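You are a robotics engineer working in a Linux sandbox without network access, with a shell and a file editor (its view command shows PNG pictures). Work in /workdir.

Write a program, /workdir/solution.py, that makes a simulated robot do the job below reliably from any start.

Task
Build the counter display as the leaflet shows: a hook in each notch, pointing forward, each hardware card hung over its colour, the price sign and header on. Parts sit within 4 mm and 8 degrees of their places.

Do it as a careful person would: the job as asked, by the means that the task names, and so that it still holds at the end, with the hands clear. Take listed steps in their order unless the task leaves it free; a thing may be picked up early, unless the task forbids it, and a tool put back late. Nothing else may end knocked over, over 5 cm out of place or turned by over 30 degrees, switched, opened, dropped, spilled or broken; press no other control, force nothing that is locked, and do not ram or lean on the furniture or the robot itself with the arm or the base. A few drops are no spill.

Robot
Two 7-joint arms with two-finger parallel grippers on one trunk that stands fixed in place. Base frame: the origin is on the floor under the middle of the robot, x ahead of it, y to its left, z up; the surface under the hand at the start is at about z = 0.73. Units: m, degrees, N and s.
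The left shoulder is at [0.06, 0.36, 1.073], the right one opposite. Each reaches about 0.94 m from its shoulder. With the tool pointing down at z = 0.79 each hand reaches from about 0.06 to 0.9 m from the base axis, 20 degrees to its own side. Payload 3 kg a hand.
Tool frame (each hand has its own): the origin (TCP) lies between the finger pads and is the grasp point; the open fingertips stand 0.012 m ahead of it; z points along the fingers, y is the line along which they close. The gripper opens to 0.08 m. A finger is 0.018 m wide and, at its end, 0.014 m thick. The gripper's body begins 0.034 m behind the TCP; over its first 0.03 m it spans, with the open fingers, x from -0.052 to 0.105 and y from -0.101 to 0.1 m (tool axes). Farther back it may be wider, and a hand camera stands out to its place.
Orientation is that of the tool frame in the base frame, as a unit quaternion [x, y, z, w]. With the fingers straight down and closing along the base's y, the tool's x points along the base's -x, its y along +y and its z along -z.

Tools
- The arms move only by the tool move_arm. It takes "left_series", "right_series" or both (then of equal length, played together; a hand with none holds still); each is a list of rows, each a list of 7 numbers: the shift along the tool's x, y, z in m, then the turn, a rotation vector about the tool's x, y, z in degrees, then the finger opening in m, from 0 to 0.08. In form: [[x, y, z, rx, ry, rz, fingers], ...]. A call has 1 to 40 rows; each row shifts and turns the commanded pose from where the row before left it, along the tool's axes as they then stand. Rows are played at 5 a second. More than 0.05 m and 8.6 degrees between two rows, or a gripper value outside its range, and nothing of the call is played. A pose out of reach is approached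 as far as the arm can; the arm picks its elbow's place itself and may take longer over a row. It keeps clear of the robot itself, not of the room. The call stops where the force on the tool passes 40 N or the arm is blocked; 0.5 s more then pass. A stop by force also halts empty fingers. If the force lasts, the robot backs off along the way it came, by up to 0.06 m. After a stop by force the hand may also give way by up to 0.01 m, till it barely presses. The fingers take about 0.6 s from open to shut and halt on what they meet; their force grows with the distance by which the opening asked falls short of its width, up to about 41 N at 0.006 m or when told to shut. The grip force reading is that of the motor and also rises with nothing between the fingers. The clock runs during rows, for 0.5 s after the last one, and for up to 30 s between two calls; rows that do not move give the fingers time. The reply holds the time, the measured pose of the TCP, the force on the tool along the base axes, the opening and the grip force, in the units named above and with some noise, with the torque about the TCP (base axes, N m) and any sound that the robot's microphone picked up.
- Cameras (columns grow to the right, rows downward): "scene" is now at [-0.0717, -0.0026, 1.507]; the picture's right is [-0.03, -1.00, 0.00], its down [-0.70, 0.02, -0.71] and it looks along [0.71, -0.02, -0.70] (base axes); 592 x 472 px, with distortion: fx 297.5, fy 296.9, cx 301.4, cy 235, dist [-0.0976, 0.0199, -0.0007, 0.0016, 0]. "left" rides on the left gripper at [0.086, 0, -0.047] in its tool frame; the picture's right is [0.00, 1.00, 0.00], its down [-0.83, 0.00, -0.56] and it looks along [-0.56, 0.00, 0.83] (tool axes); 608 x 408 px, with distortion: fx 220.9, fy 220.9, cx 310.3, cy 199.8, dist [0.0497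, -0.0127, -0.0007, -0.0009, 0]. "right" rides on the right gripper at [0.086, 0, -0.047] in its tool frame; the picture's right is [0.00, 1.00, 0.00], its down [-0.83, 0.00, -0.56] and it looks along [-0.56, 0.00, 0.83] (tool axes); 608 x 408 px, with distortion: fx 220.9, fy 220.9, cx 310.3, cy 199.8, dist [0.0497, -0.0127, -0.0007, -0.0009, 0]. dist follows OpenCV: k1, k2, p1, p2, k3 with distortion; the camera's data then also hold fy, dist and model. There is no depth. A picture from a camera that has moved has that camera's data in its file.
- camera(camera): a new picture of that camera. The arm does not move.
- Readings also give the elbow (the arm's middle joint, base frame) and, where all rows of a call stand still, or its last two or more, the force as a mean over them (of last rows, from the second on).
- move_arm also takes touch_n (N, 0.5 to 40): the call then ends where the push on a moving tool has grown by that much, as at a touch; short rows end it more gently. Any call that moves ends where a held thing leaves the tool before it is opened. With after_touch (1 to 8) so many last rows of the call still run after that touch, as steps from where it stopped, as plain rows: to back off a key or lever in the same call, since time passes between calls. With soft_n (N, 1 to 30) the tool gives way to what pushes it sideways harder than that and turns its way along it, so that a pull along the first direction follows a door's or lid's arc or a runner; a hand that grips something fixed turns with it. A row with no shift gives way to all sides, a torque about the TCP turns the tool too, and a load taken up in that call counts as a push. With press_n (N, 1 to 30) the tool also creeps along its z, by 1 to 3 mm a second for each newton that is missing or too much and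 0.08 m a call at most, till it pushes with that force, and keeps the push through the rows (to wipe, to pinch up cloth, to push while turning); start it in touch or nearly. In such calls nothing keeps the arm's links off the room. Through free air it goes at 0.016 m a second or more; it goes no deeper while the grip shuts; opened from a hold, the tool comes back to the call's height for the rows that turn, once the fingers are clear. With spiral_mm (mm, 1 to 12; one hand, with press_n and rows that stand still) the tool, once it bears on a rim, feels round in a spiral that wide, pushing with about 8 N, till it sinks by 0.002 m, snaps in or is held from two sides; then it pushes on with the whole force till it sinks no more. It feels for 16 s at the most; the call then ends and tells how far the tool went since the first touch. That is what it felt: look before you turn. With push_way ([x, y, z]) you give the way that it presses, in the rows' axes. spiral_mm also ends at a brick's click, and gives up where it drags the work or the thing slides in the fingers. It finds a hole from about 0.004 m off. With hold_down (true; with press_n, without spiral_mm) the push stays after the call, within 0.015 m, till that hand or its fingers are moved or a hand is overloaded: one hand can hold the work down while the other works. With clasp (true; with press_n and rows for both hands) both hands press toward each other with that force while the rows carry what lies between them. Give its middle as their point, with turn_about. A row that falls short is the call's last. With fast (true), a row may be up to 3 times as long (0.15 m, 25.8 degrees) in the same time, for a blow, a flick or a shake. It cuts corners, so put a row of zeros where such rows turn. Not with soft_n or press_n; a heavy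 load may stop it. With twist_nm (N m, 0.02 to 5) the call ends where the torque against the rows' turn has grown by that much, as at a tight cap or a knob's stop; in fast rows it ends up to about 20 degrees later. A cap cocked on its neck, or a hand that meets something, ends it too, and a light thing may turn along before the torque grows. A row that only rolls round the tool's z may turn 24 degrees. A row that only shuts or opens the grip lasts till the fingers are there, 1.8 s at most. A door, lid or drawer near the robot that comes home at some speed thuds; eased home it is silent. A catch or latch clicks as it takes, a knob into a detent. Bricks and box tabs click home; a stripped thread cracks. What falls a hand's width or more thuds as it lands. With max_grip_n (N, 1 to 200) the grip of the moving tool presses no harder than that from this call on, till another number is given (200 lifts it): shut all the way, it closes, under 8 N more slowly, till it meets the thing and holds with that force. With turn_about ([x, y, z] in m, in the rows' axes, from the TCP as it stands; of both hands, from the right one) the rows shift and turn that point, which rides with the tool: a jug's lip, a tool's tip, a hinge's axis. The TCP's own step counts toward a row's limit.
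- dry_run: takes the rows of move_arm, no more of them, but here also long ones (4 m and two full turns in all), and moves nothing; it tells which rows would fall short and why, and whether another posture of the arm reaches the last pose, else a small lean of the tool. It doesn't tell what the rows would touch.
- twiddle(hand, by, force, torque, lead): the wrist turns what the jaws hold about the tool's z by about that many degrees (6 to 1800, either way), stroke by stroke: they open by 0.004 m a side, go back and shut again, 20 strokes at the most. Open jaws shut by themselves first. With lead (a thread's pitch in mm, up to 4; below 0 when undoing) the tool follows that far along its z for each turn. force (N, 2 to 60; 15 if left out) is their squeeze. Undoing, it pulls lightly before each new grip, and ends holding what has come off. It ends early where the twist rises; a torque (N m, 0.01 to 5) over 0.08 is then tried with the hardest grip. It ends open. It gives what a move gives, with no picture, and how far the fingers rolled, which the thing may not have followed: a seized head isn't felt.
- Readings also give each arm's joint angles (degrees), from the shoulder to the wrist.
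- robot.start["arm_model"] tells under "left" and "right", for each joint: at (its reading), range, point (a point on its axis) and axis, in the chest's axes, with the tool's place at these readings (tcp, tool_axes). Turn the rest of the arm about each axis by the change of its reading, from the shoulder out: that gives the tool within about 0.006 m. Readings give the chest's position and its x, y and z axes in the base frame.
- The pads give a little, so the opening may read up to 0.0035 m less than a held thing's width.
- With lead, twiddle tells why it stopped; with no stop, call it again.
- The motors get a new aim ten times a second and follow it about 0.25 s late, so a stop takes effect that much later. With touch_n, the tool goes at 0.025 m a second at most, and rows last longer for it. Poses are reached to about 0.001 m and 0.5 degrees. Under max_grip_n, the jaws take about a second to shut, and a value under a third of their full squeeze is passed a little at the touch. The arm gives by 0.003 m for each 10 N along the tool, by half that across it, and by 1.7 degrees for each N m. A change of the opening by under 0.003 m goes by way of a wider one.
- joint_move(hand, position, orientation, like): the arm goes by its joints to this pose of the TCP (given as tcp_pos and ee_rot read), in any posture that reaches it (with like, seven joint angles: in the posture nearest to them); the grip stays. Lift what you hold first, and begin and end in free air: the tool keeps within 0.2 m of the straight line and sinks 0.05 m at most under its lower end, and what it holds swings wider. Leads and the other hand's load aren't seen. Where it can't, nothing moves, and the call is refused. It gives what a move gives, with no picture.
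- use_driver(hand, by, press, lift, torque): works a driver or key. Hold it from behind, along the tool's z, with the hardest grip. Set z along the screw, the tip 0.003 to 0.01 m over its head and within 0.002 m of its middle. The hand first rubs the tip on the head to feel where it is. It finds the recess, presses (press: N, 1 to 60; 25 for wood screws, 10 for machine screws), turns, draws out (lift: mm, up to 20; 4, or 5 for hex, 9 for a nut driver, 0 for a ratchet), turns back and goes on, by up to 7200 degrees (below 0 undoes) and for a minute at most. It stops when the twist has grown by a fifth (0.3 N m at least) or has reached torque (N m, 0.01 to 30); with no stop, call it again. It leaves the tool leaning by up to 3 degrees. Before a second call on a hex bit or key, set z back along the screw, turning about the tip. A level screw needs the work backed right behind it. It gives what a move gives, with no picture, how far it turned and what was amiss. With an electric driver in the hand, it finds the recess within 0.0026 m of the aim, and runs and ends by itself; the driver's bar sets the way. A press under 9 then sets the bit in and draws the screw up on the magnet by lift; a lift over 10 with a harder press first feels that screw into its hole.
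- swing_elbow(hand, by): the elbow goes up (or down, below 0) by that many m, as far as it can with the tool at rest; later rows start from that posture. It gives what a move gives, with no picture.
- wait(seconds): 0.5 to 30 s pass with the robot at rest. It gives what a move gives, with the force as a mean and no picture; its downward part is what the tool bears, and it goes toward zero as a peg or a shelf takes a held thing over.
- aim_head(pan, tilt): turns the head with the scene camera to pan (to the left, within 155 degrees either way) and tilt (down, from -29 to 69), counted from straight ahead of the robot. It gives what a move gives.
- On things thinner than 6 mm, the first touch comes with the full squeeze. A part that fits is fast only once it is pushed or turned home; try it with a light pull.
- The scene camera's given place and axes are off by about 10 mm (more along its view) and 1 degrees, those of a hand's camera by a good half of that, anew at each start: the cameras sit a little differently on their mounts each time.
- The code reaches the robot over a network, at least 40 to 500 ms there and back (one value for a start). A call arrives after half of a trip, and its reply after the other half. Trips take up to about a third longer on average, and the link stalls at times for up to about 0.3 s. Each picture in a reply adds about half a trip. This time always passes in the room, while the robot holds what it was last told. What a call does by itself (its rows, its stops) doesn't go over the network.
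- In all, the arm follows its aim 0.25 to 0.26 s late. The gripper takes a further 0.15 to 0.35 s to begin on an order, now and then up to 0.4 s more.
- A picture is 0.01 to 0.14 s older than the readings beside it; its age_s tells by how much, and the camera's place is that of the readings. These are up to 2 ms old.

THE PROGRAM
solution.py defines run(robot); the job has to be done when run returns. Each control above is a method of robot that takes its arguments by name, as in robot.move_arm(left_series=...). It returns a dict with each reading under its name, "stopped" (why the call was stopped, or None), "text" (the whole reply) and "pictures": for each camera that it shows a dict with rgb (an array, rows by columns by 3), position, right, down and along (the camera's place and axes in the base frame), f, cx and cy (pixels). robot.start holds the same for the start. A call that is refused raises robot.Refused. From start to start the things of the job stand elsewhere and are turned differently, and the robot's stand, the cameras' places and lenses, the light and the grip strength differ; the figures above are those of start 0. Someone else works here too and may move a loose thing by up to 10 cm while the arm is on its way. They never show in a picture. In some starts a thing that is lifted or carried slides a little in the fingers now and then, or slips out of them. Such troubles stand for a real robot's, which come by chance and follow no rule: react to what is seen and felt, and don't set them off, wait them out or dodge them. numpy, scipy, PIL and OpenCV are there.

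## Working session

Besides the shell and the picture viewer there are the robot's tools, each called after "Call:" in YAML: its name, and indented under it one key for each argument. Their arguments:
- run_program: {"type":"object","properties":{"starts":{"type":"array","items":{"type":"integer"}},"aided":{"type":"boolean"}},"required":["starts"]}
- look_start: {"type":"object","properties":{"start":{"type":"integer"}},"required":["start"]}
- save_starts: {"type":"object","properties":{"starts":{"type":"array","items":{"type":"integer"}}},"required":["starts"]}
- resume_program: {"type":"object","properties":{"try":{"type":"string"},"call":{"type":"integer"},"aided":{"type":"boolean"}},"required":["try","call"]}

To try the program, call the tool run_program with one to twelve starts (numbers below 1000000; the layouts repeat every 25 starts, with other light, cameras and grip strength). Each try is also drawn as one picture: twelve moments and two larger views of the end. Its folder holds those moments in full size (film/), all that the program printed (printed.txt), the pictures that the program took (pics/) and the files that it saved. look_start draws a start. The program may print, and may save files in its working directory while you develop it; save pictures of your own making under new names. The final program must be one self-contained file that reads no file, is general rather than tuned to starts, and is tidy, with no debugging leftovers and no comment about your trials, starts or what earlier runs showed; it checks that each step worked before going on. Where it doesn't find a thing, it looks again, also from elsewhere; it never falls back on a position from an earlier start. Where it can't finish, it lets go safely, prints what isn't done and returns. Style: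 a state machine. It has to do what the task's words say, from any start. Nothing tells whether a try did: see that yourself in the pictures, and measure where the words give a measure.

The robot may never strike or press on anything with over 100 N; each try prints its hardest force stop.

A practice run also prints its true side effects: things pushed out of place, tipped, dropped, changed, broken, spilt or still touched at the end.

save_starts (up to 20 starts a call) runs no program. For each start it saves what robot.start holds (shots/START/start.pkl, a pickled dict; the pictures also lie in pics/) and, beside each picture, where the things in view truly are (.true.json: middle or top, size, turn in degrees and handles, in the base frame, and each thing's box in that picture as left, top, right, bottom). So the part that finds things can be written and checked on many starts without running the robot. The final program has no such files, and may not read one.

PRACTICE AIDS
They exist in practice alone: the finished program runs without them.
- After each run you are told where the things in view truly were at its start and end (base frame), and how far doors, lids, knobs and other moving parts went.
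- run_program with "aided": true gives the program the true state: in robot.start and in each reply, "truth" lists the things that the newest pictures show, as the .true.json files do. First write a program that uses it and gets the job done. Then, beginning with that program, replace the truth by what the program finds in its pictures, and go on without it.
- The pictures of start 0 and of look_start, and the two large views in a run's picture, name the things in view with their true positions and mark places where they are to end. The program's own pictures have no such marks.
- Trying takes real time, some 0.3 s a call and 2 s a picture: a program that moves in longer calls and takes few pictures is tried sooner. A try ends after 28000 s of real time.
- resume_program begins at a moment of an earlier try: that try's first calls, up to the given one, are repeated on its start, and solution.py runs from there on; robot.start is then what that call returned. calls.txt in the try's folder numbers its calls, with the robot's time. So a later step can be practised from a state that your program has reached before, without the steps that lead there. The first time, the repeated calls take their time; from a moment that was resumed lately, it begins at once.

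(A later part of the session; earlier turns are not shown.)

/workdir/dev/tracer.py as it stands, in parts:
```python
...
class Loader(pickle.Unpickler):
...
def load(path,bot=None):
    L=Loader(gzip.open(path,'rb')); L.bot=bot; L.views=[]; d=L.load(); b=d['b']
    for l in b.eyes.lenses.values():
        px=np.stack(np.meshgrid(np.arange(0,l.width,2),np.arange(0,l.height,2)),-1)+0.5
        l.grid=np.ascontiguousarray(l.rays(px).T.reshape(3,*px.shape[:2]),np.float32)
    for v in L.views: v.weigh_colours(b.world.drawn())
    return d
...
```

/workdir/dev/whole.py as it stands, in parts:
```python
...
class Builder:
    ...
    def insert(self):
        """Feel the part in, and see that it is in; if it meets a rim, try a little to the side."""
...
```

```bash
cd /workdir; cat src/d_kit.py; cat dev/tracer.py
```

```text
# ---------------------------------------------------------------- the hand and the kit (sizes in mm)

FINGER_SPARE, PAD_GIVE, GRAZE = 0.004, 0.0037, 3e-4
STANDOFF = 0.06
PAD = np.array([(x, 0, z) for x in np.linspace(-8, 8, 13) for z in np.linspace(-5, 11, 13)]) / 1000
HAND_BODY = boxes_of(box(19, 101, (-50, -35)), box(24, 103, (-105, -46)), box((-53, -20), 20, (-80, -36)),
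                     box((76, 114), 17, (-84, -42)), box((20, 95), 10, (-108, -70)), box(44, 100, (-150, -104)),
                     paint=Paint.ROBOT)


def finger_boxes(opening):
    steps = (((0, 14.6), (-6, 12.5)), ((5, 20), (-14, -1)), ((9, 26), (-26, -11)), ((10, 27), (-42, -20)))
    return boxes_of(*[box(9 + (z[1] < -5), side * (500 * opening + np.array(y)), z) for side in (-1, 1) for y, z in steps],
                    paint=Paint.ROBOT)


def hand_boxes(opening, sweep=0.0, margin=0.0):
    """Fingers, palm and wrist in the tool frame, drawn back by `sweep`; `margin` pads all but the fingers."""
    hand = finger_boxes(opening) + HAND_BODY.grown(margin)
    return Boxes(moved(hand.poses, -Z * sweep / 2), hand.halves + Z * sweep / 2, hand.paints)


class Grips:
    """Ways to hold a part, one row for each.

    poses, widths: the tool in the part's frame and the width held, with the fingers shut
    takes, spans: the same for the open fingers, before the part has turned into line with them
    points: where the part is pinched; merits: how well
    firm: whether it is held well enough to be fitted in its place
    margins: the room that is asked for round the body of the hand
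    """

    def __init__(self, **columns):
        vars(self).update(columns)

    def __len__(self):
        return len(self.widths)

    def __add__(self, other):
        return Grips(**{name: np.concatenate([column, vars(other)[name]]) for name, column in vars(self).items()})

    def only(self, which):
        return Grips(**{name: column[which] for name, column in vars(self).items()})

    def but(self, **columns):
        return Grips(**{**vars(self), **columns})

    def taking(self):
        return self.but(poses=self.takes, widths=self.spans)

    def turned(self, axes, degrees):
        """The turns about these axes through the points at which the part is pinched."""
        about = np.radians(degrees) * np.broadcast_to(axes, self.points.shape)
        return twist(np.c_[self.points, about]) @ twist(np.c_[-self.points, 0 * about])

    def gaps(self, T, obstacles, most, sweep=STANDOFF):
        """Room that the open hand has on its way to or from each grip on a part at T."""
        room = np.zeros(len(self))
        for width, margin in set(zip(self.widths, self.margins)):
            these = (self.widths == width) & (self.margins == margin)
            hand = hand_boxes(min(width + 2 * FINGER_SPARE, 0.08), sweep, margin)
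            room[these] = hand.gaps(T @ self.poses[these], obstacles, most)
        return room


class Kind:
    """A kind of part.

    holds: (point, closing axis, width, merit) of the places where the fingers may take it
    twins: the motions that leave it looking the same
    stable, shaky: those of its axes that may point up; it is set aside only with a stable one up
    rockers: the axes about which it may be set down a little tipped, as it rocks back by itself
    """

    def __init__(self, name, shape, holds, twins, stable, shaky, rockers=()):
        self.name, self.shape, self.holds = name, shape, holds
        self.twins = [np.eye(4)] + twins
        self.rests = np.array([self.resting(up) for up in (*stable, *shaky)])
        ups = sorted({tuple(np.round(twin[:3, :3] @ up)) for up in stable for twin in self.twins})
        self.stable = [self.resting(np.array(up)) for up in ups]
        self.tipped = [(self.resting(np.array(up)), self.resting(np.array(up), turn(axis, degrees)))
                       for up in ups for axis in rockers for degrees in (-18, 18)]

    def resting(self, up, tip=np.eye(4)):
        """Its pose on a level surface, with its middle over the origin."""
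        T = inv(pose(self.shape.middle) @ tip @ frame(0, up, np.eye(3)[np.abs(up).argmin()]))
        return moved(T, -Z * apply(T, self.shape.corners)[:, 2].min())

    def pinch(self, poses, width):
        """For each tool pose in the part's frame: how well the pads hold it, whether at all, and whether firmly."""
        touched = np.einsum("nij,pj->npi", poses[:, :3, :3], PAD + Y * (width / 2 - 0.001)) + poses[:, None, :3, 3]
        touched = (self.shape.solid.distance(touched.reshape(-1, 3)) < 0).reshape(len(poses), -1)
        count = touched.sum(1)
        centre = touched @ PAD / np.maximum(count, 1)[:, None]
        spread = np.sqrt(np.maximum(touched @ (PAD ** 2).sum(1) / np.maximum(count, 1) - (centre ** 2).sum(1), 0))
        bite = np.where(touched, 0.012 - PAD[:, 2], 0).max(1)
        return (spread / 0.006 + np.minimum(bite, 0.012) / 0.012, count >= 3,
                (count >= 4) & (spread > 0.002) & (bite > 0.003))

    def grips(self):
        found = []
        for point, axis, width, merit in self.holds:
            point, width = np.array(point) / 1000, width / 1000
            facing = frame(point, np.roll(axis, 1), np.roll(axis, 2))
            poses = np.array([facing @ turn(Y, degrees) @ shift(z=depth) for degrees in range(0, 360, 15)
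                              for depth in np.arange(-20.8, 2, 1.2) / 1000])
            merits, held, firm = self.pinch(poses, width)
            free = held & (hand_boxes(width + 0.001, 0, 0.004).gaps(poses, self.shape.solid, 0.001) > GRAZE)
            found += [(poses[k] @ turn(Z, roll), width, merit + merits[k], point, firm[k] and merit > -1)
                      for k in np.flatnonzero(free) for roll in (0, 180)]
        poses, widths, merits, points, firm = map(np.array, zip(*found))
        grips = Grips(poses=poses, widths=widths, takes=poses, spans=widths, merits=merits, points=points, firm=firm,
                      margins=np.full(len(poses), 0.004))
        return grips.only(grips.gaps(np.eye(4), self.shape.solid, 0.001) > GRAZE)


def polygon(corners):
    return list(zip(corners, np.roll(corners, 1, 0)))


def card_shape(colour):
    turns = np.radians(np.arange(0, 360, 30))
    lines = []
    for x in (-1.15, 1.15):
        lines += polygon(np.c_[np.full(len(turns), x), 5.3 * np.cos(turns), HOLE_Z + 5.3 * np.sin(turns)])
        lines += [((x, -23, z), (x, 23, z)) for z in (14, 23)]
    return Shape({colour: [box(1, 23, 46)]},
                 {Paint.TEAL: [box(1.1, 23, (14, 23))],
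                  Paint.ANY: [box(1.1, 4.5, (HOLE_Z - 4.5, HOLE_Z + 4.5)), box(1.1, 11, (-30, 6))]},
                 lines, clear=[box(7, 15.5, (-34.2, 10.2))])


HALF_TURN = [turn(Z, 180)]
POST_Y = (-150, 150)
NOTCH_Y = (-102, -34, 34, 102)
PATCHES = {Paint.RED: 102, Paint.YELLOW: 34, Paint.BLUE: -34, Paint.GREEN: -102}
PATCH_X, PLINTH_TOP, SOCKET_X, SLOT_X = 55, 16, 85, 23
SHOULDER, BAR_HEIGHT, HOLE_Z, CARD_X = 150, 20, 32, 48

POST = Kind("post", Shape({Paint.BROWN: [box(9, 9, (0, SHOULDER)), box(6, 6, (SHOULDER, 187)), box(4.7, 4.7, (187, 190))]}),
            [((0, 0, z), axis, 18, -abs(z - 95) / 300) for z in (25, 70, 100, 130) for axis in (X, Y)]
            + [((0, 0, 172), axis, 12, -0.4) for axis in (X, Y)],
            [turn(Z, degrees) for degrees in (90, 180, 270)], [X], [Z])

PRICE = Kind("price sign", Shape({Paint.WHITE: [box(2, 35, (0, 42))]},
                                 {Paint.ANY: [box(2.1, 28, (29, 37))], Paint.DIGITS: [box(2.1, 17, (8, 26))]}),
             [((0, y, 32), X, 4, -abs(y) / 100) for y in (-20, 0, 20)] + [((0, 0, z), Y, 70, -0.3) for z in (18, 31)],
             HALF_TURN, [], [Z, X, Y])

CROSSBAR = Kind("crossbar", Shape({Paint.WHITE: [box(7, 138, (0, BAR_HEIGHT))]
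                                   + [wall for y in POST_Y for wall in tube(0, y, (12, 12), (6.5, 6.5), (0, BAR_HEIGHT))]
                                   + [box(7, (y + s * 10, y + s * 13), (BAR_HEIGHT, 24)) for y in NOTCH_Y for s in (-1, 1)]}),
                [((0, y, 11), X, 14, -abs(y) / 250) for y in (-118, -68, -34, 0, 34, 68, 118)]
                + [((0, y, 11), X, 24, -0.8) for y in POST_Y]
                + [((0, y, 10), Z, 20, -0.2 - abs(y) / 250) for y in (-68, 0, 68)],
                HALF_TURN, [Z, X], [-Z])

HEADER = Kind("header", Shape({Paint.TEAL: [box(3, 138, (17, 66))],
                               Paint.ORANGE: [box(12, (y - 12, y + 12), (0, 30)) for y in POST_Y]}),
              [((0, y, 54), X, 6, -abs(y) / 250) for y in (-110, -70, -35, 0, 35, 70, 110)]
              + [((0, y, 41.5), Z, 49, -0.2 - abs(y) / 250) for y in (-70, 0, 70)],
              HALF_TURN, [Z], [X])

HOOK = Kind("hook", Shape({Paint.BLACK: [box(10.5, 8, (21, 24)), box((7.6, 10.5), 8, (0, 21)), box((-10.5, -7.6), 8, (0, 21))]},
                          rods=[((-10.5, 0, 3.3), (-59, 0, 3.3), 1.6), ((-59, 0, 3.3), (-68, 0, 8.8), 1.6)],
                          spacing=0.002),
            [((0, 0, 17), Y, 16, 0), ((0, 0, 15), X, 21, 0)] + [((x, 0, 12), Z, 24, -1.5) for x in (-8, 8)]
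            + [((x, 0, 3.3), axis, 3.2, -2) for x in (-26, -45) for axis in (Y, Z)],
            [], [Z, Y, -Y], [-Z, -X], [X])

CARD = Kind("card", card_shape(Paint.ANY),
            [((0, 0, z), Y, 46, 0) for z in (-34, -14, 6)] + [((0, 0, 32), Y, 46, -1)] + [((x, 0, -12), Y, 31, 0) for x in (-4, 4)]
            + [((x, y, -12), Z, 44.4, -0.1) for x in (-4, 4) for y in (-8, 8)],
            HALF_TURN, [X], [Z, -Z, Y], [Y, Z])

PLINTH = Shape({Paint.TEAL: [box((7.5, 116.5), 169.5, (0, PLINTH_TOP))],
                Paint.ORANGE: [wall for y in POST_Y for wall in tube(SOCKET_X, y, (14.3, 14.3), (11.3, 11.3), (PLINTH_TOP, 52))]
                + tube(SLOT_X, 0, (6.6, 40), (2.8, 36.5), (PLINTH_TOP, 24.6))},
               {colour: [box((PATCH_X - 11, PATCH_X + 11), (y - 21, y + 21), (PLINTH_TOP, PLINTH_TOP + 1))]
                for colour, y in PATCHES.items()},
               [line for y in PATCHES.values() for line in polygon([(PATCH_X + 11 * a, y + 21 * b, PLINTH_TOP + 1.01)
                                                                    for a, b in ((-1, -1), (1, -1), (1, 1), (-1, 1))])],
               spacing=0.004)

BOARD = Shape({Paint.BOARD: [box(170, 440, (-10, 0))]}, {Paint.WHITE: [box((-165, -150), (320, 431), (0, 0.1))]}, spacing=0.01)
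HOLDERS = boxes_of(*[wall for y in (240, 320) for wall in tube(100, y, (17.7, 17.7), (11, 11), (0, 22.4))],
                   *[box((x - 5.5, x + 5.5), (y - 29, y + 29), (0, 10.5)) for x in (-12, 84) for y in (-255, -345)],
                   *tube(-100, -300, (6, 41), (3, 37), (0, 10.3)),
                   *[box((-85, -35), (y - 5, y + 5), (0, 8)) for y in (-68, 68)], paint=Paint.BROWN)
IN_HOLDERS = {POST: [shift(0.1, 0.24), shift(0.1, 0.32)], PRICE: [shift(-0.1, -0.3)], CROSSBAR: [shift(-0.06, 0, 0.008)]}
TABLE = boxes_of(box((-210, 550), 600, (-60, -10)), paint=Paint.TABLE)
STAND = [box((3, 45), 210, (25, 220)), box((45, 100), 210, (55, 140))]
LEAFLET = Shape({Paint.WHITE: [box((0, 3), 210, (0, 297))]}, {Paint.WHITE: STAND}, clear=STAND, spacing=0.01)
LEAFLET_LEAN = 30
TABLE_HEIGHT, TOLERANCE = 0.73, (0.004, 8)
ROBOT_STAND = boxes_of(box((-300, 190), 600, (0, 790)))
UNSEEN_TABLE = boxes_of(box((450, 1400), 900, (0, 950)), box((900, 1400), 900, (0, 1010)))
UNSEEN_PART = boxes_of(box((-210, 280), 600, (0, 80)))
UNSEEN_THINGS = boxes_of(box((-110, 190), 400, (0, 195)), box(200, 470, (0, 80)), box((230, 450), 430, (0, 270)))
"""Dev wrapper: logs states, fits and truth; dumps cases and checkpoints."""
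import os
for k in ('OMP_NUM_THREADS','OPENBLAS_NUM_THREADS'): os.environ[k]='1'
import sys,time,pickle,re,gzip,traceback,resource,shutil
import whole as W
from whole import *
cv2.setNumThreads(1)
np.set_printoptions(precision=1,suppress=True,linewidth=200)
U=np.array([1000]*3+[57.3]*3)
class Bot:
    def __init__(s,robot): s.r=robot; s.start=robot.start; s.Refused=robot.Refused; s.calls=0; s.cpu=0; s.now=robot.start['t']; s.pics=0; s.truth=None; s.t=0; s.out=open('moves.txt','w'); os.makedirs('img',exist_ok=True)
    def __getattr__(s,name):
        if name.startswith('__'): raise AttributeError(name)
        def call(**k):
            s.calls+=1; cpu=time.process_time()-getattr(s,'cpu',0); t0=getattr(s,'now',0)
            try:
                r=getattr(s.r,name)(**k); s.cpu=time.process_time(); s.now=r.get('t',t0)
                if name=='joint_move':
                    dq=np.abs(np.array(B.rig.readings[k['hand']+'_joint angles'])-k['like']).max(); ex=r['t']-t0-min(cpu,30)-0.85-0.0225*dq
                    if ex>1.35: print('   ! slow joint_move #%d dq %.0f extra %.1f cpu %.1f w %.0f'%(s.calls,dq,ex,cpu,1000*r[k['hand']+'_grip_width']),flush=True)
            except s.Refused as e:
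                print('   REFUSED',s.calls,name,str(e)[:120],file=s.out,flush=True); raise
            if name=='camera':
                s.pics+=1; s.truth=(r.get('truth') or [])+([t for t in s.truth or [] if t not in (r.get('truth') or [])] if getattr(s,'last',-9)==s.calls-1 else []); s.last=s.calls
                for c,p in r['pictures'].items():
                    p['tag']=(s.calls,c); cv2.imwrite('img/%04d_%s.png'%p['tag'],np.ascontiguousarray(p['rgb'][...,2::-1]),[cv2.IMWRITE_PNG_COMPRESSION,1])
            else:
                s.t=r['t']; h=k.get('hand') or ('left' if 'left_series' in k else 'right')
                snd=[l for l in r['text'].split('\n') if 'heard' in l.lower()]
                rows=k.get(h+'_series')
                print(s.calls,'t%.0f'%s.t,name,h,len(rows) if rows else '',np.array(r[h+'_tcp_pos'])*1000,'F',r[h+'_ft_force'],r[h+'_ft_torque'],'w %.1f'%(1000*r[h+'_grip_width']),(r['stopped'] or '')[:70],snd or '',file=s.out,flush=True)
                if snd or r['stopped'] and 'changed by as much' not in r['stopped']: print('   ! call',s.calls,name,(r['stopped'] or '')[:100],snd,flush=True)
            return r
        return call
BOT=None
import json
OPT=json.load(open('/workdir/dev/opts.json'))
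_view=View.__init__
def view_init(s,picture,*a,**k): _view(s,picture,*a,**k); s.tag=picture.get('tag')
View.__init__=view_init
def view_state(s): return dict(png=cv2.imencode('.png',s.rgb,[cv2.IMWRITE_PNG_COMPRESSION,1])[1] if KEEP else None,given=s.given,lens=s.lens,blockers=s.blockers,play=s.play,tag=s.tag,dir=getattr(s,'dir',os.getcwd()),balance=getattr(s,'balance',None))
KEEP=False
class Saver(pickle.Pickler):
    def persistent_id(s,o):
        if isinstance(o,Bot): return ('bot',)
        if isinstance(o,Kind) and o.name!='leaflet': return ('kind',o.name)
        if isinstance(o,Shape):
            for n,sh in SHAPES.items():
                if sh is o: return ('shape',n)
            return ('card',int(o.opaque.paints[0]))
        if isinstance(o,View): return ('view',view_state(o))
        if isinstance(o,np.ndarray) and o.dtype==np.float32 and o.ndim==3 and o.size>1e5: return ('grid',)
        if isinstance(o,dict) and 'pictures' in o: return ('dict',{k:v for k,v in o.items() if k!='pictures'})
KINDS={k.name:k for k in (POST,PRICE,CROSSBAR,HEADER,HOOK,CARD)}
SHAPES={**{n:k.shape for n,k in KINDS.items()},'plinth':PLINTH,'leaflet':LEAFLET}
import functools
cards=functools.cache(lambda c:card_shape(Paint(c)))
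def picture_of(st):
    return cv2.imread('%s/img/%04d_%s.png'%(st['dir'],*st['tag']))[...,::-1]
class Loader(pickle.Unpickler):
    bot=None
    def persistent_load(s,p):
        if p[0]=='bot': return s.bot
        if p[0]=='kind': return KINDS[p[1]]
        if p[0]=='shape': return SHAPES[p[1]]
        if p[0]=='card': return cards(p[1])
        if p[0]=='grid': return None
        if p[0]=='dict': return p[1]
        st=p[1]; v=View.__new__(View); v.rgb=np.ascontiguousarray(picture_of(st)); v.given,v.lens,v.blockers,v.tag,v.dir=st['given'],st['lens'],st['blockers'],st['tag'],st['dir']
        v.tone=cv2.GaussianBlur((np.float32(v.rgb)/255)**1.6,(0,0),0.5); v.costs=None; v.play=st.get('play',1.0); v.blockers.paints[v.blockers.paints==0]=Paint.ROBOT; s.views.append(v); return v
def load(path,bot=None):
    L=Loader(gzip.open(path,'rb')); L.bot=bot; L.views=[]; d=L.load(); b=d['b']
    for l in b.eyes.lenses.values():
        px=np.stack(np.meshgrid(np.arange(0,l.width,2),np.arange(0,l.height,2)),-1)+0.5
        l.grid=np.ascontiguousarray(l.rays(px).T.reshape(3,*px.shape[:2]),np.float32)
    for v in L.views: v.weigh_colours(b.world.drawn())
    return d
def save(name,**d):
    with gzip.open(name,'wb',1) as f: Saver(f).dump(dict(b=B,truth=BOT.truth,**d))
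def truth_of(part,truth):
    c=[t for t in truth or [] if all(w in t['name'] for w in part.name.split())]
    if not c or part.pose is None: return ''
    t=min(c,key=lambda t:np.linalg.norm(np.array(t['centre'])-part.middle))
    return 'err %s (yaw %s tilt %s)'%((part.middle-t['centre'])*1000,t['yaw'],t['tilt'])
def where(w,part): return 'lost' if part.pose is None else str((apply(inv(w.board),part.middle)*1000).round().astype(int))
def lean(T):
    z=T[:3,2]; return 'tilt %.0f az %.0f cam %+.1f'%(np.degrees(np.arccos(-z[2])),np.degrees(np.arctan2(z[1],z[0])),T[2,0])
def wrap(cls,name,after,before=None):
    f=getattr(cls,name)
    def g(s,*a,**k):
        pre=before and before(s,*a,**k); r=f(s,*a,**k); after(s,r,pre,*a,**k); return r
    g.__name__=name; setattr(cls,name,g)
def stats(F,g,held=False): return 'none' if not g else 'trust %.1f g/a %.1f a %.0f e %.2f/%.0f d %.1f'%(F.trust(g),g.gain/max(g.area,1),g.area,g.edge_support/max(g.edge_length,1),g.edge_length,1000*g.doubt(F.shape.corners))
def install():
    def pre_follow(F,*poses):
        if len(F.sights)<=6: save('case%04d_follow_%s.pk'%(BOT.calls,F.part.name.replace(' ','_')),part=F.part,views=[s.view for s in F.sights],poses=poses)
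    def post_follow(F,g,pre,*poses):
        if not g: print('    follow',F.part.name,'not in sight'); return
        T=F.part.pose; F.part.pose=g.pose; m=F.part.miss(T)
        if len(F.sights)<=3 or F.trust(g)<1 or m[0]>0.0015: print('    follow #%d'%BOT.calls,F.part.name,'%dv'%len(F.sights),stats(F,g),'moved %.1f %.1f'%(m[0]*1000,m[1]),truth_of(F.part,BOT.truth),flush=True)
        F.part.pose=T
    wrap(Finder,'follow',post_follow,pre_follow)
    def pre_hand(F,tool,grip): save('case%04d_hand_%s.pk'%(BOT.calls,F.part.name.replace(' ','_')),part=F.part,views=[s.view for s in F.sights],tool=tool,grip=grip)
    def post_hand(F,g,pre,tool,grip):
        T=F.part.pose; F.part.pose=g.pose
        print('    hand #%d'%BOT.calls,'%dv'%len(F.sights),stats(F,g,True),'slid',untwist(inv(tool)@g.pose@inv(T)@tool)*U,truth_of(F.part,BOT.truth),flush=True); F.part.pose=T
    wrap(Finder,'in_hand',post_hand,pre_hand)
    def post_search(F,g,pre,seeds=()):
        T=F.part.pose; F.part.pose=g and g.pose
        if not g or F.trust(g)<1.2 or B.surveys>1 or B.leg: print('    search',F.part.name,len(F.sights),'views',stats(F,g),where(F.world,F.part),truth_of(F.part,BOT.truth),flush=True)
        F.part.pose=T
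    wrap(Finder,'search',post_search)
    def post_gauge(E,r,pre,place,guesses):
        for part in guesses:
            S=E.world.seat(place); M=pose(part.shape.middle)
            print('    gauge %dv seat'%len(E.views),untwist(inv(E.world.board@place.home)@S)*U,'part-seat',untwist(inv(S@M)@part.like(S)@M)*U,'d %.1f'%(1000*guesses[part].doubt(part.shape.corners)),truth_of(part,BOT.truth),flush=True)
    wrap(Eyes,'gauge',post_gauge)
    def post_watch(E,r,pre,arm,site,room):
        if arm.other.parked_now(): print('    NO OBSERVER',flush=True); return
        v=(arm.other.pose@E.mounts[arm.other])[:3,3]-arm.load.middle
        print('    observer dist %.0f elev %.0f az %.0f along-y %.2f'%(1000*np.linalg.norm(v),90-angle(v,Z),np.degrees(np.arctan2(v[1],v[0])),abs(unit(v)@arm.pose[:3,1])),flush=True)
    wrap(Eyes,'watch',post_watch)
    def errand(S,r,pre,place): B._due=place.name; r or print('NO ERRAND for',place.name,flush=True)
    wrap(Strategy,'errand',errand)
    def state(name):
        f=getattr(Builder,name)
        def g(b):
            save('state%04d_%s.pk'%(BOT.calls,name),state=name)
            if b.troubles>=OPT['troubles'] or os.path.exists('/workdir/dev/STOP') or time.time()-T0>OPT['seconds']: print('ABORT'); return State.DONE
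            if name not in('choose','lift','release','route','grip','align','insert'): print('  %s #%d t=%.0f'%(name,BOT.calls,BOT.t),flush=True)
            r=f(b); w=b.world
            if name=='survey': print('  board',w.board[:3,3]*1000,'; '.join(p.name+where(w,p) for p in w.parts),flush=True)
            if name in('choose','route') and r in(State.APPROACH,State.CARRY):
                l=b.leg; d=l.destination; key=(d.place,tuple(d.pose[:2,3].round(3)))
                if name=='choose' or key!=b._key:
                    print('%s %s %s%s w%.0f%s %s (%s) -> %s (%s) real %.0f cpu %.0f'%('LEG' if name=='choose' else '  RE-ROUTE',b._due+':',l.part.name,where(w,l.part),l.grip.widths[0]*1000,'' if l.grip.firm[0] else '~' if np.allclose(l.grip.takes,l.grip.poses) else '~~',l.arm.side,lean(l.part.pose@l.grip.takes[0]),d.place.name if d.place else (apply(inv(w.board)@d.pose,l.part.shape.middle)*1000).round(),lean(d.pose@l.grip.poses[0]),time.time()-T0,time.process_time()),flush=True)
                b._key=key
            return r
        g.__name__=name; setattr(Builder,name,g)
    for s in State:
        if s is not State.DONE: state(s.name.lower())
    _feel=Arm.feel
    def feel(a,*targets,**k):
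        r=_feel(a,*targets,**k)
        if r: print('    touch #%d short'%BOT.calls,(a.pose[:3,3]-targets[-1][:3,3])*1000,'F',a.force,np.array(a.reading('ft_torque'))*100,flush=True)
        return r
    Arm.feel=feel
def run(robot):
    global BOT,B,T0
    T0=time.time(); BOT=Bot(robot); install(); shutil.copy(W.__file__,'whole_used.py'); state=State.SURVEY
    if os.path.exists('/workdir/dev/resume.txt') and robot.start['t']>0:
        d=load(open('/workdir/dev/resume.txt').read().strip(),BOT); B=d['b']; state=State[d['state'].upper()]
    else: B=Builder(BOT)
    try: B.run(state)
    finally:
        print('end t=%.0f real %.0f cpu %.0f mem %.0f calls %d pics %d troubles %d'%(BOT.t,time.time()-T0,time.process_time(),resource.getrusage(0).ru_maxrss/1024,BOT.calls,BOT.pics,B.troubles))
```

```bash
cd /workdir; cat src/f_world.py; cat src/i_eyes.py
```

```text
# ---------------------------------------------------------------- what is known of the table

class Trouble(Exception):
    """A step did not go as planned."""


class Part:
    """`misses` lists the grips that came to nothing, as tool poses in the part's frame."""

    def __init__(self, kind, colour=None):
        self.kind, self.colour = kind, colour
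        self.shape = card_shape(colour) if colour else kind.shape
        self.name = f"{colour.name.lower()} {kind.name}" if colour else kind.name
        self.pose = self.last_seen = None
        self.misses, self.missing = [], False

    @property
    def solid(self):
        return self.shape.solid.carried(self.pose)

    @property
    def middle(self):
        return apply(self.pose, self.shape.middle)

    def marks(self, T=None):
        """Some points strewn over the part, where it is or else at T."""
        return apply(self.pose if T is None else T, self.shape.skin[:30])

    def travel(self, T):
        """The longest way that any of these points would go if the part were moved to T."""
        return np.linalg.norm(self.marks(T) - self.marks(), axis=1).max()

    def like(self, T):
        """Of the poses in which the part looks as it does now, the one nearest to T."""
        return min((self.pose @ twin for twin in self.kind.twins), key=lambda same: gap(same, T)[1])

    def nearest(self, T):
        """Of the poses in which the part would look as at T, the one nearest to its own."""
        return min((T @ twin for twin in self.kind.twins), key=lambda same: gap(same, self.pose)[1])

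    def miss(self, T):
        """How far the part's middle is from where it would be at T, and by how much it is turned."""
        middle = pose(self.shape.middle)
        return gap(self.like(T) @ middle, T @ middle)


class Place:
    """Where a part is to end (mm, in the board's frame), and the places whose parts carry it.

    way: the offsets by which a part leaves the place; at the last but one it is just free
    play: how far it may be off along each axis at that point and still go in; 0 along the way itself
    force: the push (N) that it may take to get a part in
    drop: how far over the place it is let go, where the fingers have no room lower down or nothing may be pressed
    part, found: the part that is in it, and the pose in which that was found to sit
    """

    def __init__(self, name, kind, home, way, play, force, supports=(), drop=0, colour=None):
        self.name, self.kind, self.colour, self.supports = name, kind, colour, supports
        self.force, self.drop = force, drop / 1000
        self.home, self.way, self.play = pose(np.array(home) / 1000), np.array(way) / 1000, np.array(play) / 1000
        self.part, self.found, self.setbacks, self.tries = None, None, 0, 0

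    def takes(self, part):
        return part.kind is self.kind and part.colour is self.colour

    def carried(self):
        return all(support.part for support in self.supports)

    def fill(self, part):
        self.part = part
        for place in (self, *self.supports):
            place.found = place.part.pose


def leaflet_places():
    """The places in the leaflet's order."""
    def upward(depth):
        return [(0, 0, depth + 6), (0, 0, depth + 27)]

    bar_z = PLINTH_TOP + SHOULDER
    hook_z, header_z = bar_z - 1, bar_z + BAR_HEIGHT
    posts = [Place(f"{side} post", POST, (SOCKET_X, y, PLINTH_TOP), upward(36), (2, 2, 0), 12)
             for side, y in zip(("right", "left"), POST_Y)]
    price = Place("price sign", PRICE, (SLOT_X, 0, PLINTH_TOP), upward(9), (0.8, 1.5, 0), 7)
    bar = Place("crossbar", CROSSBAR, (SOCKET_X, 0, bar_z), upward(40), (1.6, 1.6, 0), 8, posts)
    hooks = {y: Place(f"hook over {colour.name.lower()}", HOOK, (SOCKET_X, y, hook_z), upward(23), (0.6, 2, 0), 4, [bar], 6)
             for colour, y in reversed(PATCHES.items())}
    over_the_tip = [(0, 0, 3.7), (-21, 0, 3.7), (-31, 0, 8.7), (-40, 0, 9.2), (-59, 0, 9.2)]
    cards = [Place(f"{colour.name.lower()} card", CARD, (CARD_X, y, hook_z - HOLE_Z - 0.4), over_the_tip, (0, 3, 3), 3,
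                   [hooks[y]], 1.5, colour) for colour, y in PATCHES.items()]
    header = Place("header", HEADER, (SOCKET_X, 0, header_z), upward(20), (1.6, 1.6, 0), 8, posts)
    return [*posts, price, bar, *hooks.values(), *cards, header]


class World:
    """The board's pose, the leaflet, the parts and their places; a pose is None while it is not known.

    `plinth` is the board's pose again, as the hand that works at the display has last measured it."""

    def __init__(self):
        self.board = self.plinth = None
        self.leaflet = Part(Kind("leaflet", LEAFLET, [], [], [], []))
        self.parts = ([Part(kind) for kind in (CROSSBAR, HEADER, POST, POST, PRICE)]
                      + [Part(CARD, colour) for colour in PATCHES] + [Part(HOOK) for _ in NOTCH_Y])
        self.places = leaflet_places()

    def known(self, *without):
        return [part for part in (self.leaflet, *self.parts) if part.pose is not None and part not in without]

    def lost(self):
        """The parts that are still to be sought."""
        return [part for part in self.parts if part.pose is None and not part.missing]

    def place_of(self, part):
        return next((place for place in self.places if place.part is part), None)

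    def loose(self, *without):
        return [part for part in self.known(self.leaflet, *without) if not self.place_of(part)]

    def vacate(self, part):
        for place in self.places:
            if place.part is part:
                place.part = None

    def lose(self, part):
        self.vacate(part)
        part.pose, part.last_seen = None, part.last_seen if part.pose is None else part.pose

    def bears(self, part):
        """Whether the part carries another one that is in its place, and so must be in its own."""
        return any(place.part and support.part is part for place in self.places for support in place.supports)

    def hanger(self, part):
        """The card's place on whose hook the part hangs, well or badly, if there is one."""
        return next((place for place in self.places if part.kind is place.kind is CARD and place.carried()
                     and part.miss(self.seat(place))[0] < 0.035), None)

    def take_stock(self):
        """Note which parts have left their places, and which have come to sit in one."""
        for place in self.places:
            if place.part and not (place.carried() and within(place.part.miss(place.found), *np.multiply(TOLERANCE, 1.5))):
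                place.part = None
            for part in self.loose():
                if (not place.part and place.carried() and place.takes(part)
                        and within(part.miss(self.rest(place)), *np.multiply(TOLERANCE, 0.9))):
                    place.fill(part)

    def seat(self, place):
        """The pose in which a part fits the place, as its supports really stand."""
        home = self.plinth @ place.home
        if not place.supports or not place.carried():
            return home
        if len(place.supports) == 1:
            support = place.supports[0]
            return support.part.like(self.board @ support.home) @ inv(support.home) @ place.home
        right, left = (apply(support.part.pose, POST.shape.high * Z) for support in place.supports)
        return frame((*(right + left)[:2] / 2, home[2, 3]), Z, np.cross(left - right, Z))

    def rest(self, place):
        """The pose in which a part stays when it is let go in its seat: a card hangs plumb, however its hook may droop."""
        seat = self.seat(place)
        hole = HOLE_Z / 1000 * Z
        return moved(frame(apply(seat, hole), Z, seat[:3, 0]), -hole) if place.kind is CARD else seat

    def ground(self):
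        return (TABLE + BOARD.solid).carried(self.board)

    def sunk(self, shape, poses):
        """How deep the shape reaches into the board or the table at each pose."""
        on_board = np.float32(inv(self.board) @ poses)
        x, y, z = (on_board[:, :3, :3] @ np.float32(shape.corners.T) + on_board[:, :3, 3:]).transpose(1, 0, 2)
        inside = np.minimum(BOARD.high[0] - np.abs(x), BOARD.high[1] - np.abs(y))
        return np.maximum(np.where(inside > 0, np.minimum(inside, -z), -1), BOARD.low[2] - z).max(1)

    def things(self, *without):
        """All that stands on the board and the table."""
        return sum((part.solid for part in self.known(*without)), (HOLDERS + PLINTH.solid).carried(self.board))

    def obstacles(self, *without):
        """What the arms must keep clear of; before the first survey, all the room in which things may stand."""
        if self.board is None:
            return UNSEEN_TABLE
        if self.leaflet.pose is None:
            return self.ground() + UNSEEN_THINGS.carried(self.board)
        return self.ground() + self.things(*without)

    def hiding_room(self):
        """The room that a lost part may take up."""
        return UNSEEN_PART.carried(self.board) if any(part.last_seen is not None for part in self.lost()) else Boxes()

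    def shown(self, *without):
        """The leaflet and the parts, as a camera sees them."""
        return sum((part.shape.shown.carried(part.pose) for part in self.known(*without)), Boxes())

    def drawn(self, *without):
        """All that is known, as a camera sees it."""
        if self.board is None:
            return Boxes()
        return (TABLE + BOARD.shown + HOLDERS + PLINTH.shown).carried(self.board) + self.shown(*without)


# ---------------------------------------------------------------- looking

# Where the left camera stands, what it looks at (mm, in the board's frame) and where its picture's down points.
HIGH_VIEWS = [((-250, 400, 310), (-90, 380, 0), X), ((-30, 330, 300), (20, 100, 0), -Y), ((110, 400, 330), (110, 380, 0), -X),
              ((90, 130, 330), (70, 100, 0), -X), ((-150, 80, 330), (-120, 80, 0), -X), ((-170, 200, 300), (50, 150, 0), X),
              ((-50, 20, 300), (0, 220, 0), Y)]
CLOSE_VIEWS = [((30, 130, 170), (55, 20, 16), -Y), ((30, 20, 190), (55, 20, 16), -X), ((-20, -40, 160), (55, 40, 16), X + Y)]
SLIDE = (0.003, 5)
SIGHT_WAYS = np.array([(turn(Z, round_about) @ turn(Y, -up))[:3, 0]
                       for up in (5, 20, 35, 50, 65, 80) for round_about in range(0, 360, 20)])
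SIGHT_FRAMES = np.array([[frame(0, -way, np.cross(way, Z)) @ turn(Z, roll) for roll in range(0, 360, 45)] for way in SIGHT_WAYS])


class Eyes:
    """Takes pictures and keeps the world in step with them; `views` holds those since a part was last moved."""

    def __init__(self, rig):
        self.rig, self.world, self.views = rig, rig.world, []
        pictures = rig.readings["pictures"]
        self.lenses = {camera: Lens(picture) for camera, picture in pictures.items()}
        self.mounts = {arm: inv(arm.pose) @ given_pose(pictures[arm.side]) for arm in rig.arms}
        self.random = np.random.default_rng(0)

    def picture(self, camera, blockers):
        view = View(self.rig.robot.camera(camera=camera)["pictures"][camera], self.lenses[camera], blockers)
        view.weigh_colours(self.world.drawn())
        return view

    def shoot(self, arm):
        view = self.picture(arm.side, finger_boxes(arm.width).carried(arm.pose) + arm.other.body())
        self.views = self.views[-19:] + [view]
        return view

    def glance(self, arm):
        """Fresh views: from a working arm, whose readings or load set the frame, and from the other one if that is watching."""
        self.views = []
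        self.shoot(arm).play = 1.5 if arm.load else 0.1
        if not arm.other.parked_now():
            self.shoot(arm.other).play = 4

    def point(self, arm, cameras, shunned=Boxes()):
        """Bring a hand's camera to the first of these poses that the arm can get to; tells whether there was one."""
        tools = cameras @ inv(self.mounts[arm])
        tools = tools[np.isfinite(arm.chain.ease(tools))]
        obstacles = self.world.obstacles() + self.world.hiding_room() + arm.other.body() + shunned
        batches = (some[arm.hand().gaps(some, obstacles, 0.03) > 0.018][:24] for some in np.array_split(tools, 1 + len(tools) // 50))
        reached = (arm.reach(some[:, None], obstacles) for some in batches if len(some))
        for posture in itertools.islice((q for postures, costs in reached for q in postures[costs < 2.5][:2, 0]), 4):
            way = arm.route(posture)
            if way is not None:
                arm.follow(way)
                return True
        return False

    def tour(self, stops, scatter=0.0):
        """Take a picture with each hand from each of the stops, or from as near to it as there is room."""
        for arm in self.rig.arms:
            mirror = np.array([1, arm.outward[1], 1])
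            for eye, target, down in stops:
                eye, target = apply(self.world.board, np.array([eye, target]) * mirror / 1000)
                eye += scatter * self.random.uniform(-1, 1, 3) * (1, 1, 0)
                home = unit((arm.chain.shoulder - eye) * (1, 1, 0))
                shifts = sorted((rise * Z + pull * home for rise in np.arange(0, 0.1, 0.015) for pull in np.arange(0, 0.2, 0.02)),
                                key=np.linalg.norm)
                if self.point(arm, np.array([frame(eye + v, target - eye - v, np.cross(down * mirror, target - eye - v))
                                             for v in shifts])):
                    self.shoot(arm)
            arm.park()

    def vantages(self, arm, points, distance, screens, across):
        """Camera poses and their merits, the best first: from where the points are in sight and have not been seen yet.

        `across` is a line along which a look would tell most, if there is one."""
        middle = points.mean(0)
        earlier = [view.eye - middle for view in self.views if view.project(middle)[1]]
        novelty = [min([angle(way, other) for other in earlier if np.linalg.norm(other) < 1.6 * distance] + [50]) / 50
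                   for way in SIGHT_WAYS]
        in_sight = [1 - screens.hide(points, middle + distance * way).mean() for way in SIGHT_WAYS]
        merits = 3 * np.array(in_sight) + 1.5 * np.array(novelty) + 0.5 * SIGHT_WAYS[:, 2] + np.abs(SIGHT_WAYS @ across)
        further = np.array([1, 1.25, 1.55])[:, None, None]
        cameras = (SIGHT_FRAMES @ np.array([shift(z=-distance * factor) for factor in further.ravel()])[:, None, None])
        cameras = moved(cameras.reshape(-1, 4, 4), middle)
        tools = cameras @ inv(self.mounts[arm])
        merits = (np.broadcast_to(merits[:, None] - 1.5 * further, (3, *SIGHT_FRAMES.shape[:2])).ravel() + arm.chain.ease(tools)
                  + 0.15 * np.einsum("nij,ij->n", tools[:, :3, :3], arm.pose[:3, :3])
                  - np.linalg.norm(tools[:, :3, 3] - arm.pose[:3, 3], axis=1))
        order = np.argsort(-merits)[:900]
        return cameras[order], merits[order]

    def look_at(self, points, distance, part=None, busy=None):
        """Take one more picture of the points, which may lie on a part; a busy arm stays where it is meanwhile."""
        screens = (self.world.drawn(part) + (busy.body() if busy else Boxes())).grown(-0.002)
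        options = [(arm, *self.vantages(arm, points, distance, screens, 0 * Z)) for arm in self.rig.arms if arm is not busy]
        for arm, cameras, _ in sorted(options, key=lambda option: -option[2][0]):
            if not busy:
                arm.other.park()
            if self.point(arm, cameras, busy.body().grown(0.02) if busy else Boxes()):
                self.shoot(arm)
                break

    def look_at_part(self, part, busy=None):
        self.look_at(part.marks(), 0.12 + 0.4 * np.ptp(part.shape.corners), part, busy)

    def watch(self, arm, site, room):
        """Bring the other hand's camera to where it sees the held part and its site, but keeps out of the room."""
        part = arm.load
        screens = (self.world.drawn(part) + arm.body()).grown(-0.002)
        cameras, _ = self.vantages(arm.other, np.vstack([part.marks(), part.marks(site.pose)]),
                                   0.15 + 0.3 * np.ptp(part.shape.corners), screens, arm.pose[:3, 1])
        self.point(arm.other, cameras, room.grown(0.015))

    def find_board(self):
        """Find the plinth roughly: with the head's camera, turned this way and that, or else with a hand's."""
        level = TABLE_HEIGHT - BOARD.low[2] + (PLINTH_TOP + 1) / 1000
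        for pan, tilt in ((0, 45), (0, 35), (20, 45), (-20, 45), (0, 58)):
            self.rig.ask("aim_head", pan=pan, tilt=tilt)
            found = find_patches(self.picture("scene", Boxes()), level)
            if found:
                return found[0]
        for arm, ahead in itertools.product(self.rig.arms, (0.75, 0.6, 0.9)):
            eye, target = np.array([0.45, 0, 1.15]) + 0.1 * arm.outward, np.array([ahead, 0, level])
            arm.other.park()
            found = self.point(arm, frame(eye, target - eye, -Y)[None]) and find_patches(self.shoot(arm), level)
            if found:
                return found[0]
        raise Trouble("the plinth is nowhere to be seen")

    def calibrate(self, roughly):
        """Find where the board lies and how the hands' cameras sit, from the plinth in all the views."""
        if roughly:
            level = apply(self.world.board, Z * (PLINTH_TOP + 1) / 1000)[2]
            sightings = [(view, *patch) for view in self.views for found in [find_patches(view, level)] if found for patch in found[1]]
            if min(sum(view.lens is self.lenses[arm.side] for view, _, _ in sightings) for arm in self.rig.arms) < 8:
                self.world.board = None
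                raise Trouble("the hands' cameras see too little of the plinth")
            self.world.board = align_patches(self.world.board, sightings)
        plinth = Guess(PLINTH, self.world.board, spread_of(5, (0.01, 0.01, 1)))
        adjust([plinth], self.views, self.world.shown(), lenses=[self.lenses[arm.side] for arm in self.rig.arms])
        self.world.board = self.world.plinth = plinth.pose
        for view in self.views:
            view.weigh_colours(self.world.drawn())

    def first_survey(self, scatter):
        """Find the board, the leaflet and the parts, and how the cameras sit."""
        if self.world.board is None:
            self.world.board = self.find_board()
        self.views = []
        self.tour(HIGH_VIEWS, scatter)
        self.calibrate(roughly=True)
        self.world.leaflet.pose = Finder(self.world, self.world.leaflet, self.views).leaflet().pose
        doubtful = self.seek_lost()
        self.tour(CLOSE_VIEWS)
        self.calibrate(roughly=False)
        for part in self.world.known(self.world.leaflet):
            self.confirm(part)
        for part in doubtful:
            self.inspect(part)
        self.world.take_stock()

    def survey(self, scatter):
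        """Look over the whole table again."""
        self.views = []
        self.tour(HIGH_VIEWS, scatter)
        self.update(self.world.known(self.world.leaflet))

    def look_around(self, point):
        """Look at the surroundings of a point, and at the board below it, from three sides."""
        self.views = []
        below = np.r_[point[:2], self.world.board[2, 3] + 0.01]
        ring = np.array([below + 0.07 * turn(Z, degrees)[:3, 0] for degrees in range(0, 360, 30)] + 4 * [point])
        for _ in range(3):
            self.look_at(ring, 0.22)
        self.update([part for part in self.world.known(self.world.leaflet) if part.solid.distance(ring).min() < 0.06])

    def update(self, parts):
        """Check those of the parts that the views show, and seek all that are lost."""
        shown = [part for part in parts if not self.world.bears(part) and Finder(self.world, part, self.views).shows()]
        unsure = [part for part in shown if not self.confirm(part)]
        doubtful = self.seek_lost()
        for part in unsure:
            self.locate(part)
        for part in doubtful:
            self.inspect(part)
        self.world.take_stock()

    def confirm(self, part, *other_poses, least=0.0):
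        """Whether the views bear out that the part is about where it is thought to be; if so, its pose is refined."""
        finder = Finder(self.world, part, self.views)
        guess = finder.follow(*other_poses)
        if not guess:
            return False
        doubt = guess.doubt(part.shape.corners)
        has_moved = part.travel(guess.pose) > 0.003 + doubt
        if finder.trust(guess) < (1 if has_moved else least):
            return False
        if has_moved or doubt < 0.0015:
            part.pose = guess.pose
        return True

    def locate(self, part, *other_poses, busy=None):
        """Make sure where a part is: in doubt with more looks, and then by a search. It is lost if that fails."""
        for least in (0.3, 0.1):
            if self.confirm(part, *other_poses, least=least):
                return
            self.look_at_part(part, busy)
        if not self.confirm(part, *other_poses):
            self.search(part)

    def search(self, part):
        """Seek a part all over the views; tells how far the find is to be trusted."""
        finder = Finder(self.world, part, self.views)
        seats = [self.world.rest(place) for place in self.world.places
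                 if place.takes(part) and place.carried() and place.part in (None, part)]
        guess = finder.search([T for T in (part.pose, part.last_seen) if T is not None][:1] + seats)
        if guess:
            part.pose = guess.pose
        else:
            self.world.lose(part)
        return finder.certainty(guess)

    def seek_lost(self):
        """Seek the lost parts; gives the finds that are in doubt."""
        return [part for part in self.world.parts if part.pose is None and 0 < self.search(part) < 1]

    def inspect(self, part):
        """Have a closer look at a part, from two sides, and fit it afresh."""
        for _ in range(2):
            self.look_at_part(part)
        self.search(part)

    def follow_droop(self, place):
        """Note how far the hook in a place has drooped under the weight of the cards."""
        hook, fits = place.part, []
        for degrees in (0, -2.5, 2.5, 5):
            guess = Guess(hook.shape, place.found @ turn(Y, -degrees), spread_of(1.2, 1), place.found)
            adjust([guess], self.views, self.world.shown(hook))
            fits.append((guess.edge_support - 20 * bool(degrees), guess.first))
        place.found = max(fits, key=lambda fit: fit[0])[1]

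    def gauge(self, place, guesses):
        """Fit the plinth, what carries a place and these guesses (by part) to the views, and the views to each other."""
        for support in place.supports:
            if support.kind is HOOK:
                self.follow_droop(support)
            spread = spread_of(1.2, 1.5 if support.kind is HOOK else 0.3)
            guesses = {**guesses, support.part: Guess(support.part.shape, support.found, spread)}
        plinth = Guess(PLINTH, self.world.board, spread_of((1.2, 1.2, 0.8), 0.15), self.world.board @ place.home)
        self.views = adjust([plinth, *guesses.values()], self.views, self.world.shown(*guesses))
        self.world.plinth = plinth.pose
        for part, guess in guesses.items():
            part.pose = guess.pose

    def fit_load(self, arm):
        """The pose in which the views show the held part, and how far that is to be trusted."""
        finder = Finder(self.world, arm.load, self.views)
        guess = finder.in_hand(arm.pose, arm.grip)
        return guess.pose, finder.trust(guess)

    def check_hold(self, arm, place=None):
        """Measure how the held part sits in the fingers, and where a place is; tells whether the part has slid.

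        What the hand's own camera shows of a slide is in doubt till the other hand has seen it from the side."""
        part, before = arm.load, arm.load.pose
        self.glance(arm)
        if place:
            self.gauge(place, {})
        T, trust = self.fit_load(arm)
        if arm.other.parked_now() and not place and (trust < -0.6 or not within(part.miss(T), *SLIDE)):
            self.watch(arm, Site(part.pose), arm.body())
            self.glance(arm)
            T, trust = self.fit_load(arm)
        if arm.width < 0.001 and trust < -0.5:
            arm.note_slip()
        if not within(part.miss(T), 0.0015, 2.5):
            part.pose = T
            part.pose = self.fit_load(arm)[0]
        if place:
            self.gauge(place, {part: pinched(part.shape, part.pose, arm.pose, arm.grip, 1)})
        arm.hold(part, arm.grip, inv(part.pose) @ arm.pose)
        return not within(part.miss(before), *SLIDE)

    def sits_well(self, part, place, strictly):
        """Whether the views show a part in its place; strictly, with some of the tolerance to spare."""
        if part.miss(self.world.rest(place))[0] > 0.012:
            return False
        self.gauge(place, {part: Finder(self.world, part, []).loosely(part.pose, 1)})
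        rest = self.world.rest(place)
        if not strictly:
            return within(part.miss(rest), *TOLERANCE)
        sideways = abs(apply(inv(rest), part.middle)[1])
        return within(part.miss(rest), *np.multiply(TOLERANCE, 0.75)) and (part.kind is not POST or sideways < 0.0015)
```

```bash
cd /workdir; cat > dev/ends.py <<'E'
import sys,glob,os
sys.path.insert(0,'/workdir/dev')
from tracer import *
for d in sorted(sys.argv[1:]):
    fs=sorted(glob.glob(d+'/state*_finish.pk'))
    if not fs: continue
    class L(Loader):
        def persistent_load(s,p): return None if p[0]=='view' else Loader.persistent_load(s,p)
    l=L(gzip.open(fs[-1],'rb')); l.views=[]; t=l.load()['truth']
    seen={}
    for x in t: seen[(x['name'],round(x['centre'][1],2))]=x
    print(d[-12:],'; '.join('%s %.0f t%s'%(x['name'].split()[-1 if 'display' in x['name'] else 0],1000*x['centre'][0],x['tilt']) for k,x in sorted(seen.items()) if any(w in x['name'] for w in('post','crossbar','header','price'))))
E
python dev/ends.py runs/01[567]_*; for r in runs/01[67]_*; do echo $r $(grep -A1 true_up $r/printed.txt | grep -v "^--" | cut -c1-60| tr '\n' ' '); done
```

```text
/015_start50 crossbar 809 t3; post 809 t0; post 809 t0; header 808 t3; price 748 t0
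/015_start51 crossbar 809 t4; post 810 t0; post 809 t0; header 807 t4; price 748 t0
/015_start68 crossbar 659 t0; post 810 t0; post 810 t0; header 602 t0; price 625 t0
/015_start80 crossbar 809 t4; post 809 t1; post 810 t0; header 807 t4; price 748 t0
016_start108 crossbar 809 t3; post 809 t0; post 810 t0; header 808 t3; price 748 t0
016_start109 crossbar 809 t4; post 809 t0; post 809 t0; header 807 t4; price 748 t0
016_start110 crossbar 809 t4; post 809 t0; post 809 t0; header 807 t4; price 749 t0
016_start111 crossbar 809 t2; post 810 t0; post 810 t0; header 808 t2; price 748 t0
016_start112 crossbar 809 t4; post 809 t0; post 810 t0; header 807 t4; price 748 t0
016_start113 crossbar 809 t4; post 809 t0; post 809 t0; header 807 t4; price 748 t0
016_start114 crossbar 809 t4; post 809 t0; post 809 t1; header 807 t4; price 748 t0
017_start102 crossbar 808 t4; post 809 t1; post 809 t1; header 806 t4; price 748 t0
017_start103 crossbar 809 t4; post 809 t0; post 810 t0; header 808 t4; price 748 t0
017_start104 crossbar 809 t2; post 809 t0; post 809 t0; header 807 t2; price 748 t0
017_start106 crossbar 809 t4; post 809 t0; post 810 t0; header 807 t4; price 751 t9
017_start116 crossbar 809 t4; post 809 t0; post 809 t1; header 807 t4; price 748 t0
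017_start118 crossbar 808 t4; post 809 t1; post 809 t1; header 806 t4; price 748 t0
017_start123 crossbar 809 t3; post 809 t0; post 809 t1; header 807 t3; price 748 t0
runs/016_start108 true_up #285 t=506 verify #289 t=516 true_up #730 t=1235 verify #734 t=1245
runs/016_start109 true_up #247 t=466 touch #248 short [-2.2 0.3 -0.1] F [-1.9 -0.4 -0.9] [-8 true_up #792 t=1372 touch #793 short [-2.8 0.4 -0.7] F [-3.4 0. -0.2] [ 0
runs/016_start110 true_up #220 t=362 touch #221 short [-3.4 0.6 -0.7] F [-2.6 -0.7 0.3] [-1 true_up #685 t=1073 verify #689 t=1083
runs/016_start111 true_up #277 t=465 verify #281 t=475 true_up #851 t=1354 verify #855 t=1363
runs/016_start112 true_up #282 t=456 touch #283 short [-2.4 0. -0.2] F [-2.6 0.1 -1. ] [-5 true_up #789 t=1240 verify #793 t=1251
runs/016_start113 true_up #214 t=370 touch #215 short [-2.1 1. -0.8] F [-1.9 0.2 -0.4] [-7 true_up #788 t=1274 verify #792 t=1284
runs/016_start114 true_up #250 t=494 verify #254 t=504 true_up #727 t=1304 verify #731 t=1314 true_up #775 t=1383 verify #779 t=1394
runs/017_start102 true_up #237 t=384 touch #238 short [-4.3 0. -0.5] F [-2.4 -0.2 0.4] [-1 true_up #821 t=1241 verify #825 t=1251
runs/017_start103 true_up #321 t=615 verify #325 t=626 true_up #768 t=1403 verify #772 t=1414
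runs/017_start104 true_up #254 t=428 touch #255 short [-2.5 -0.1 -0.7] F [-3.1 0.7 -0.3] [-1 true_up #773 t=1183 verify #777 t=1192
runs/017_start106 true_up #288 t=481 verify #292 t=491 true_up #817 t=1367 verify #821 t=1378
runs/017_start116 true_up #303 t=516 touch #304 short [-2.5 0.1 -0.7] F [-3.3 1. -0.7] [-9 true_up #728 t=1155 touch #729 short [-2.3 0.6 -0.9] F [-2.9 0.4 -0.1] [ 2
runs/017_start118 true_up #282 t=556 touch #283 short [-2.7 -0.2 -0.6] F [-2.8 -0.6 0.3] [-4 true_up #831 t=1571 touch #832 short [-3.4 -0.5 -0.7] F [-2. -0.7 -0.9] [-1
runs/017_start123 true_up #232 t=456 touch #233 short [-2.6 0.4 -0.5] F [-1.5 0. 0.1] [ 1 true_up #683 t=1251 verify #687 t=1262 true_up #723 t=1321 touch #724 short [-2.5 0.1 -0.4] F [-2.6 0.9 -0.8] [-9
```

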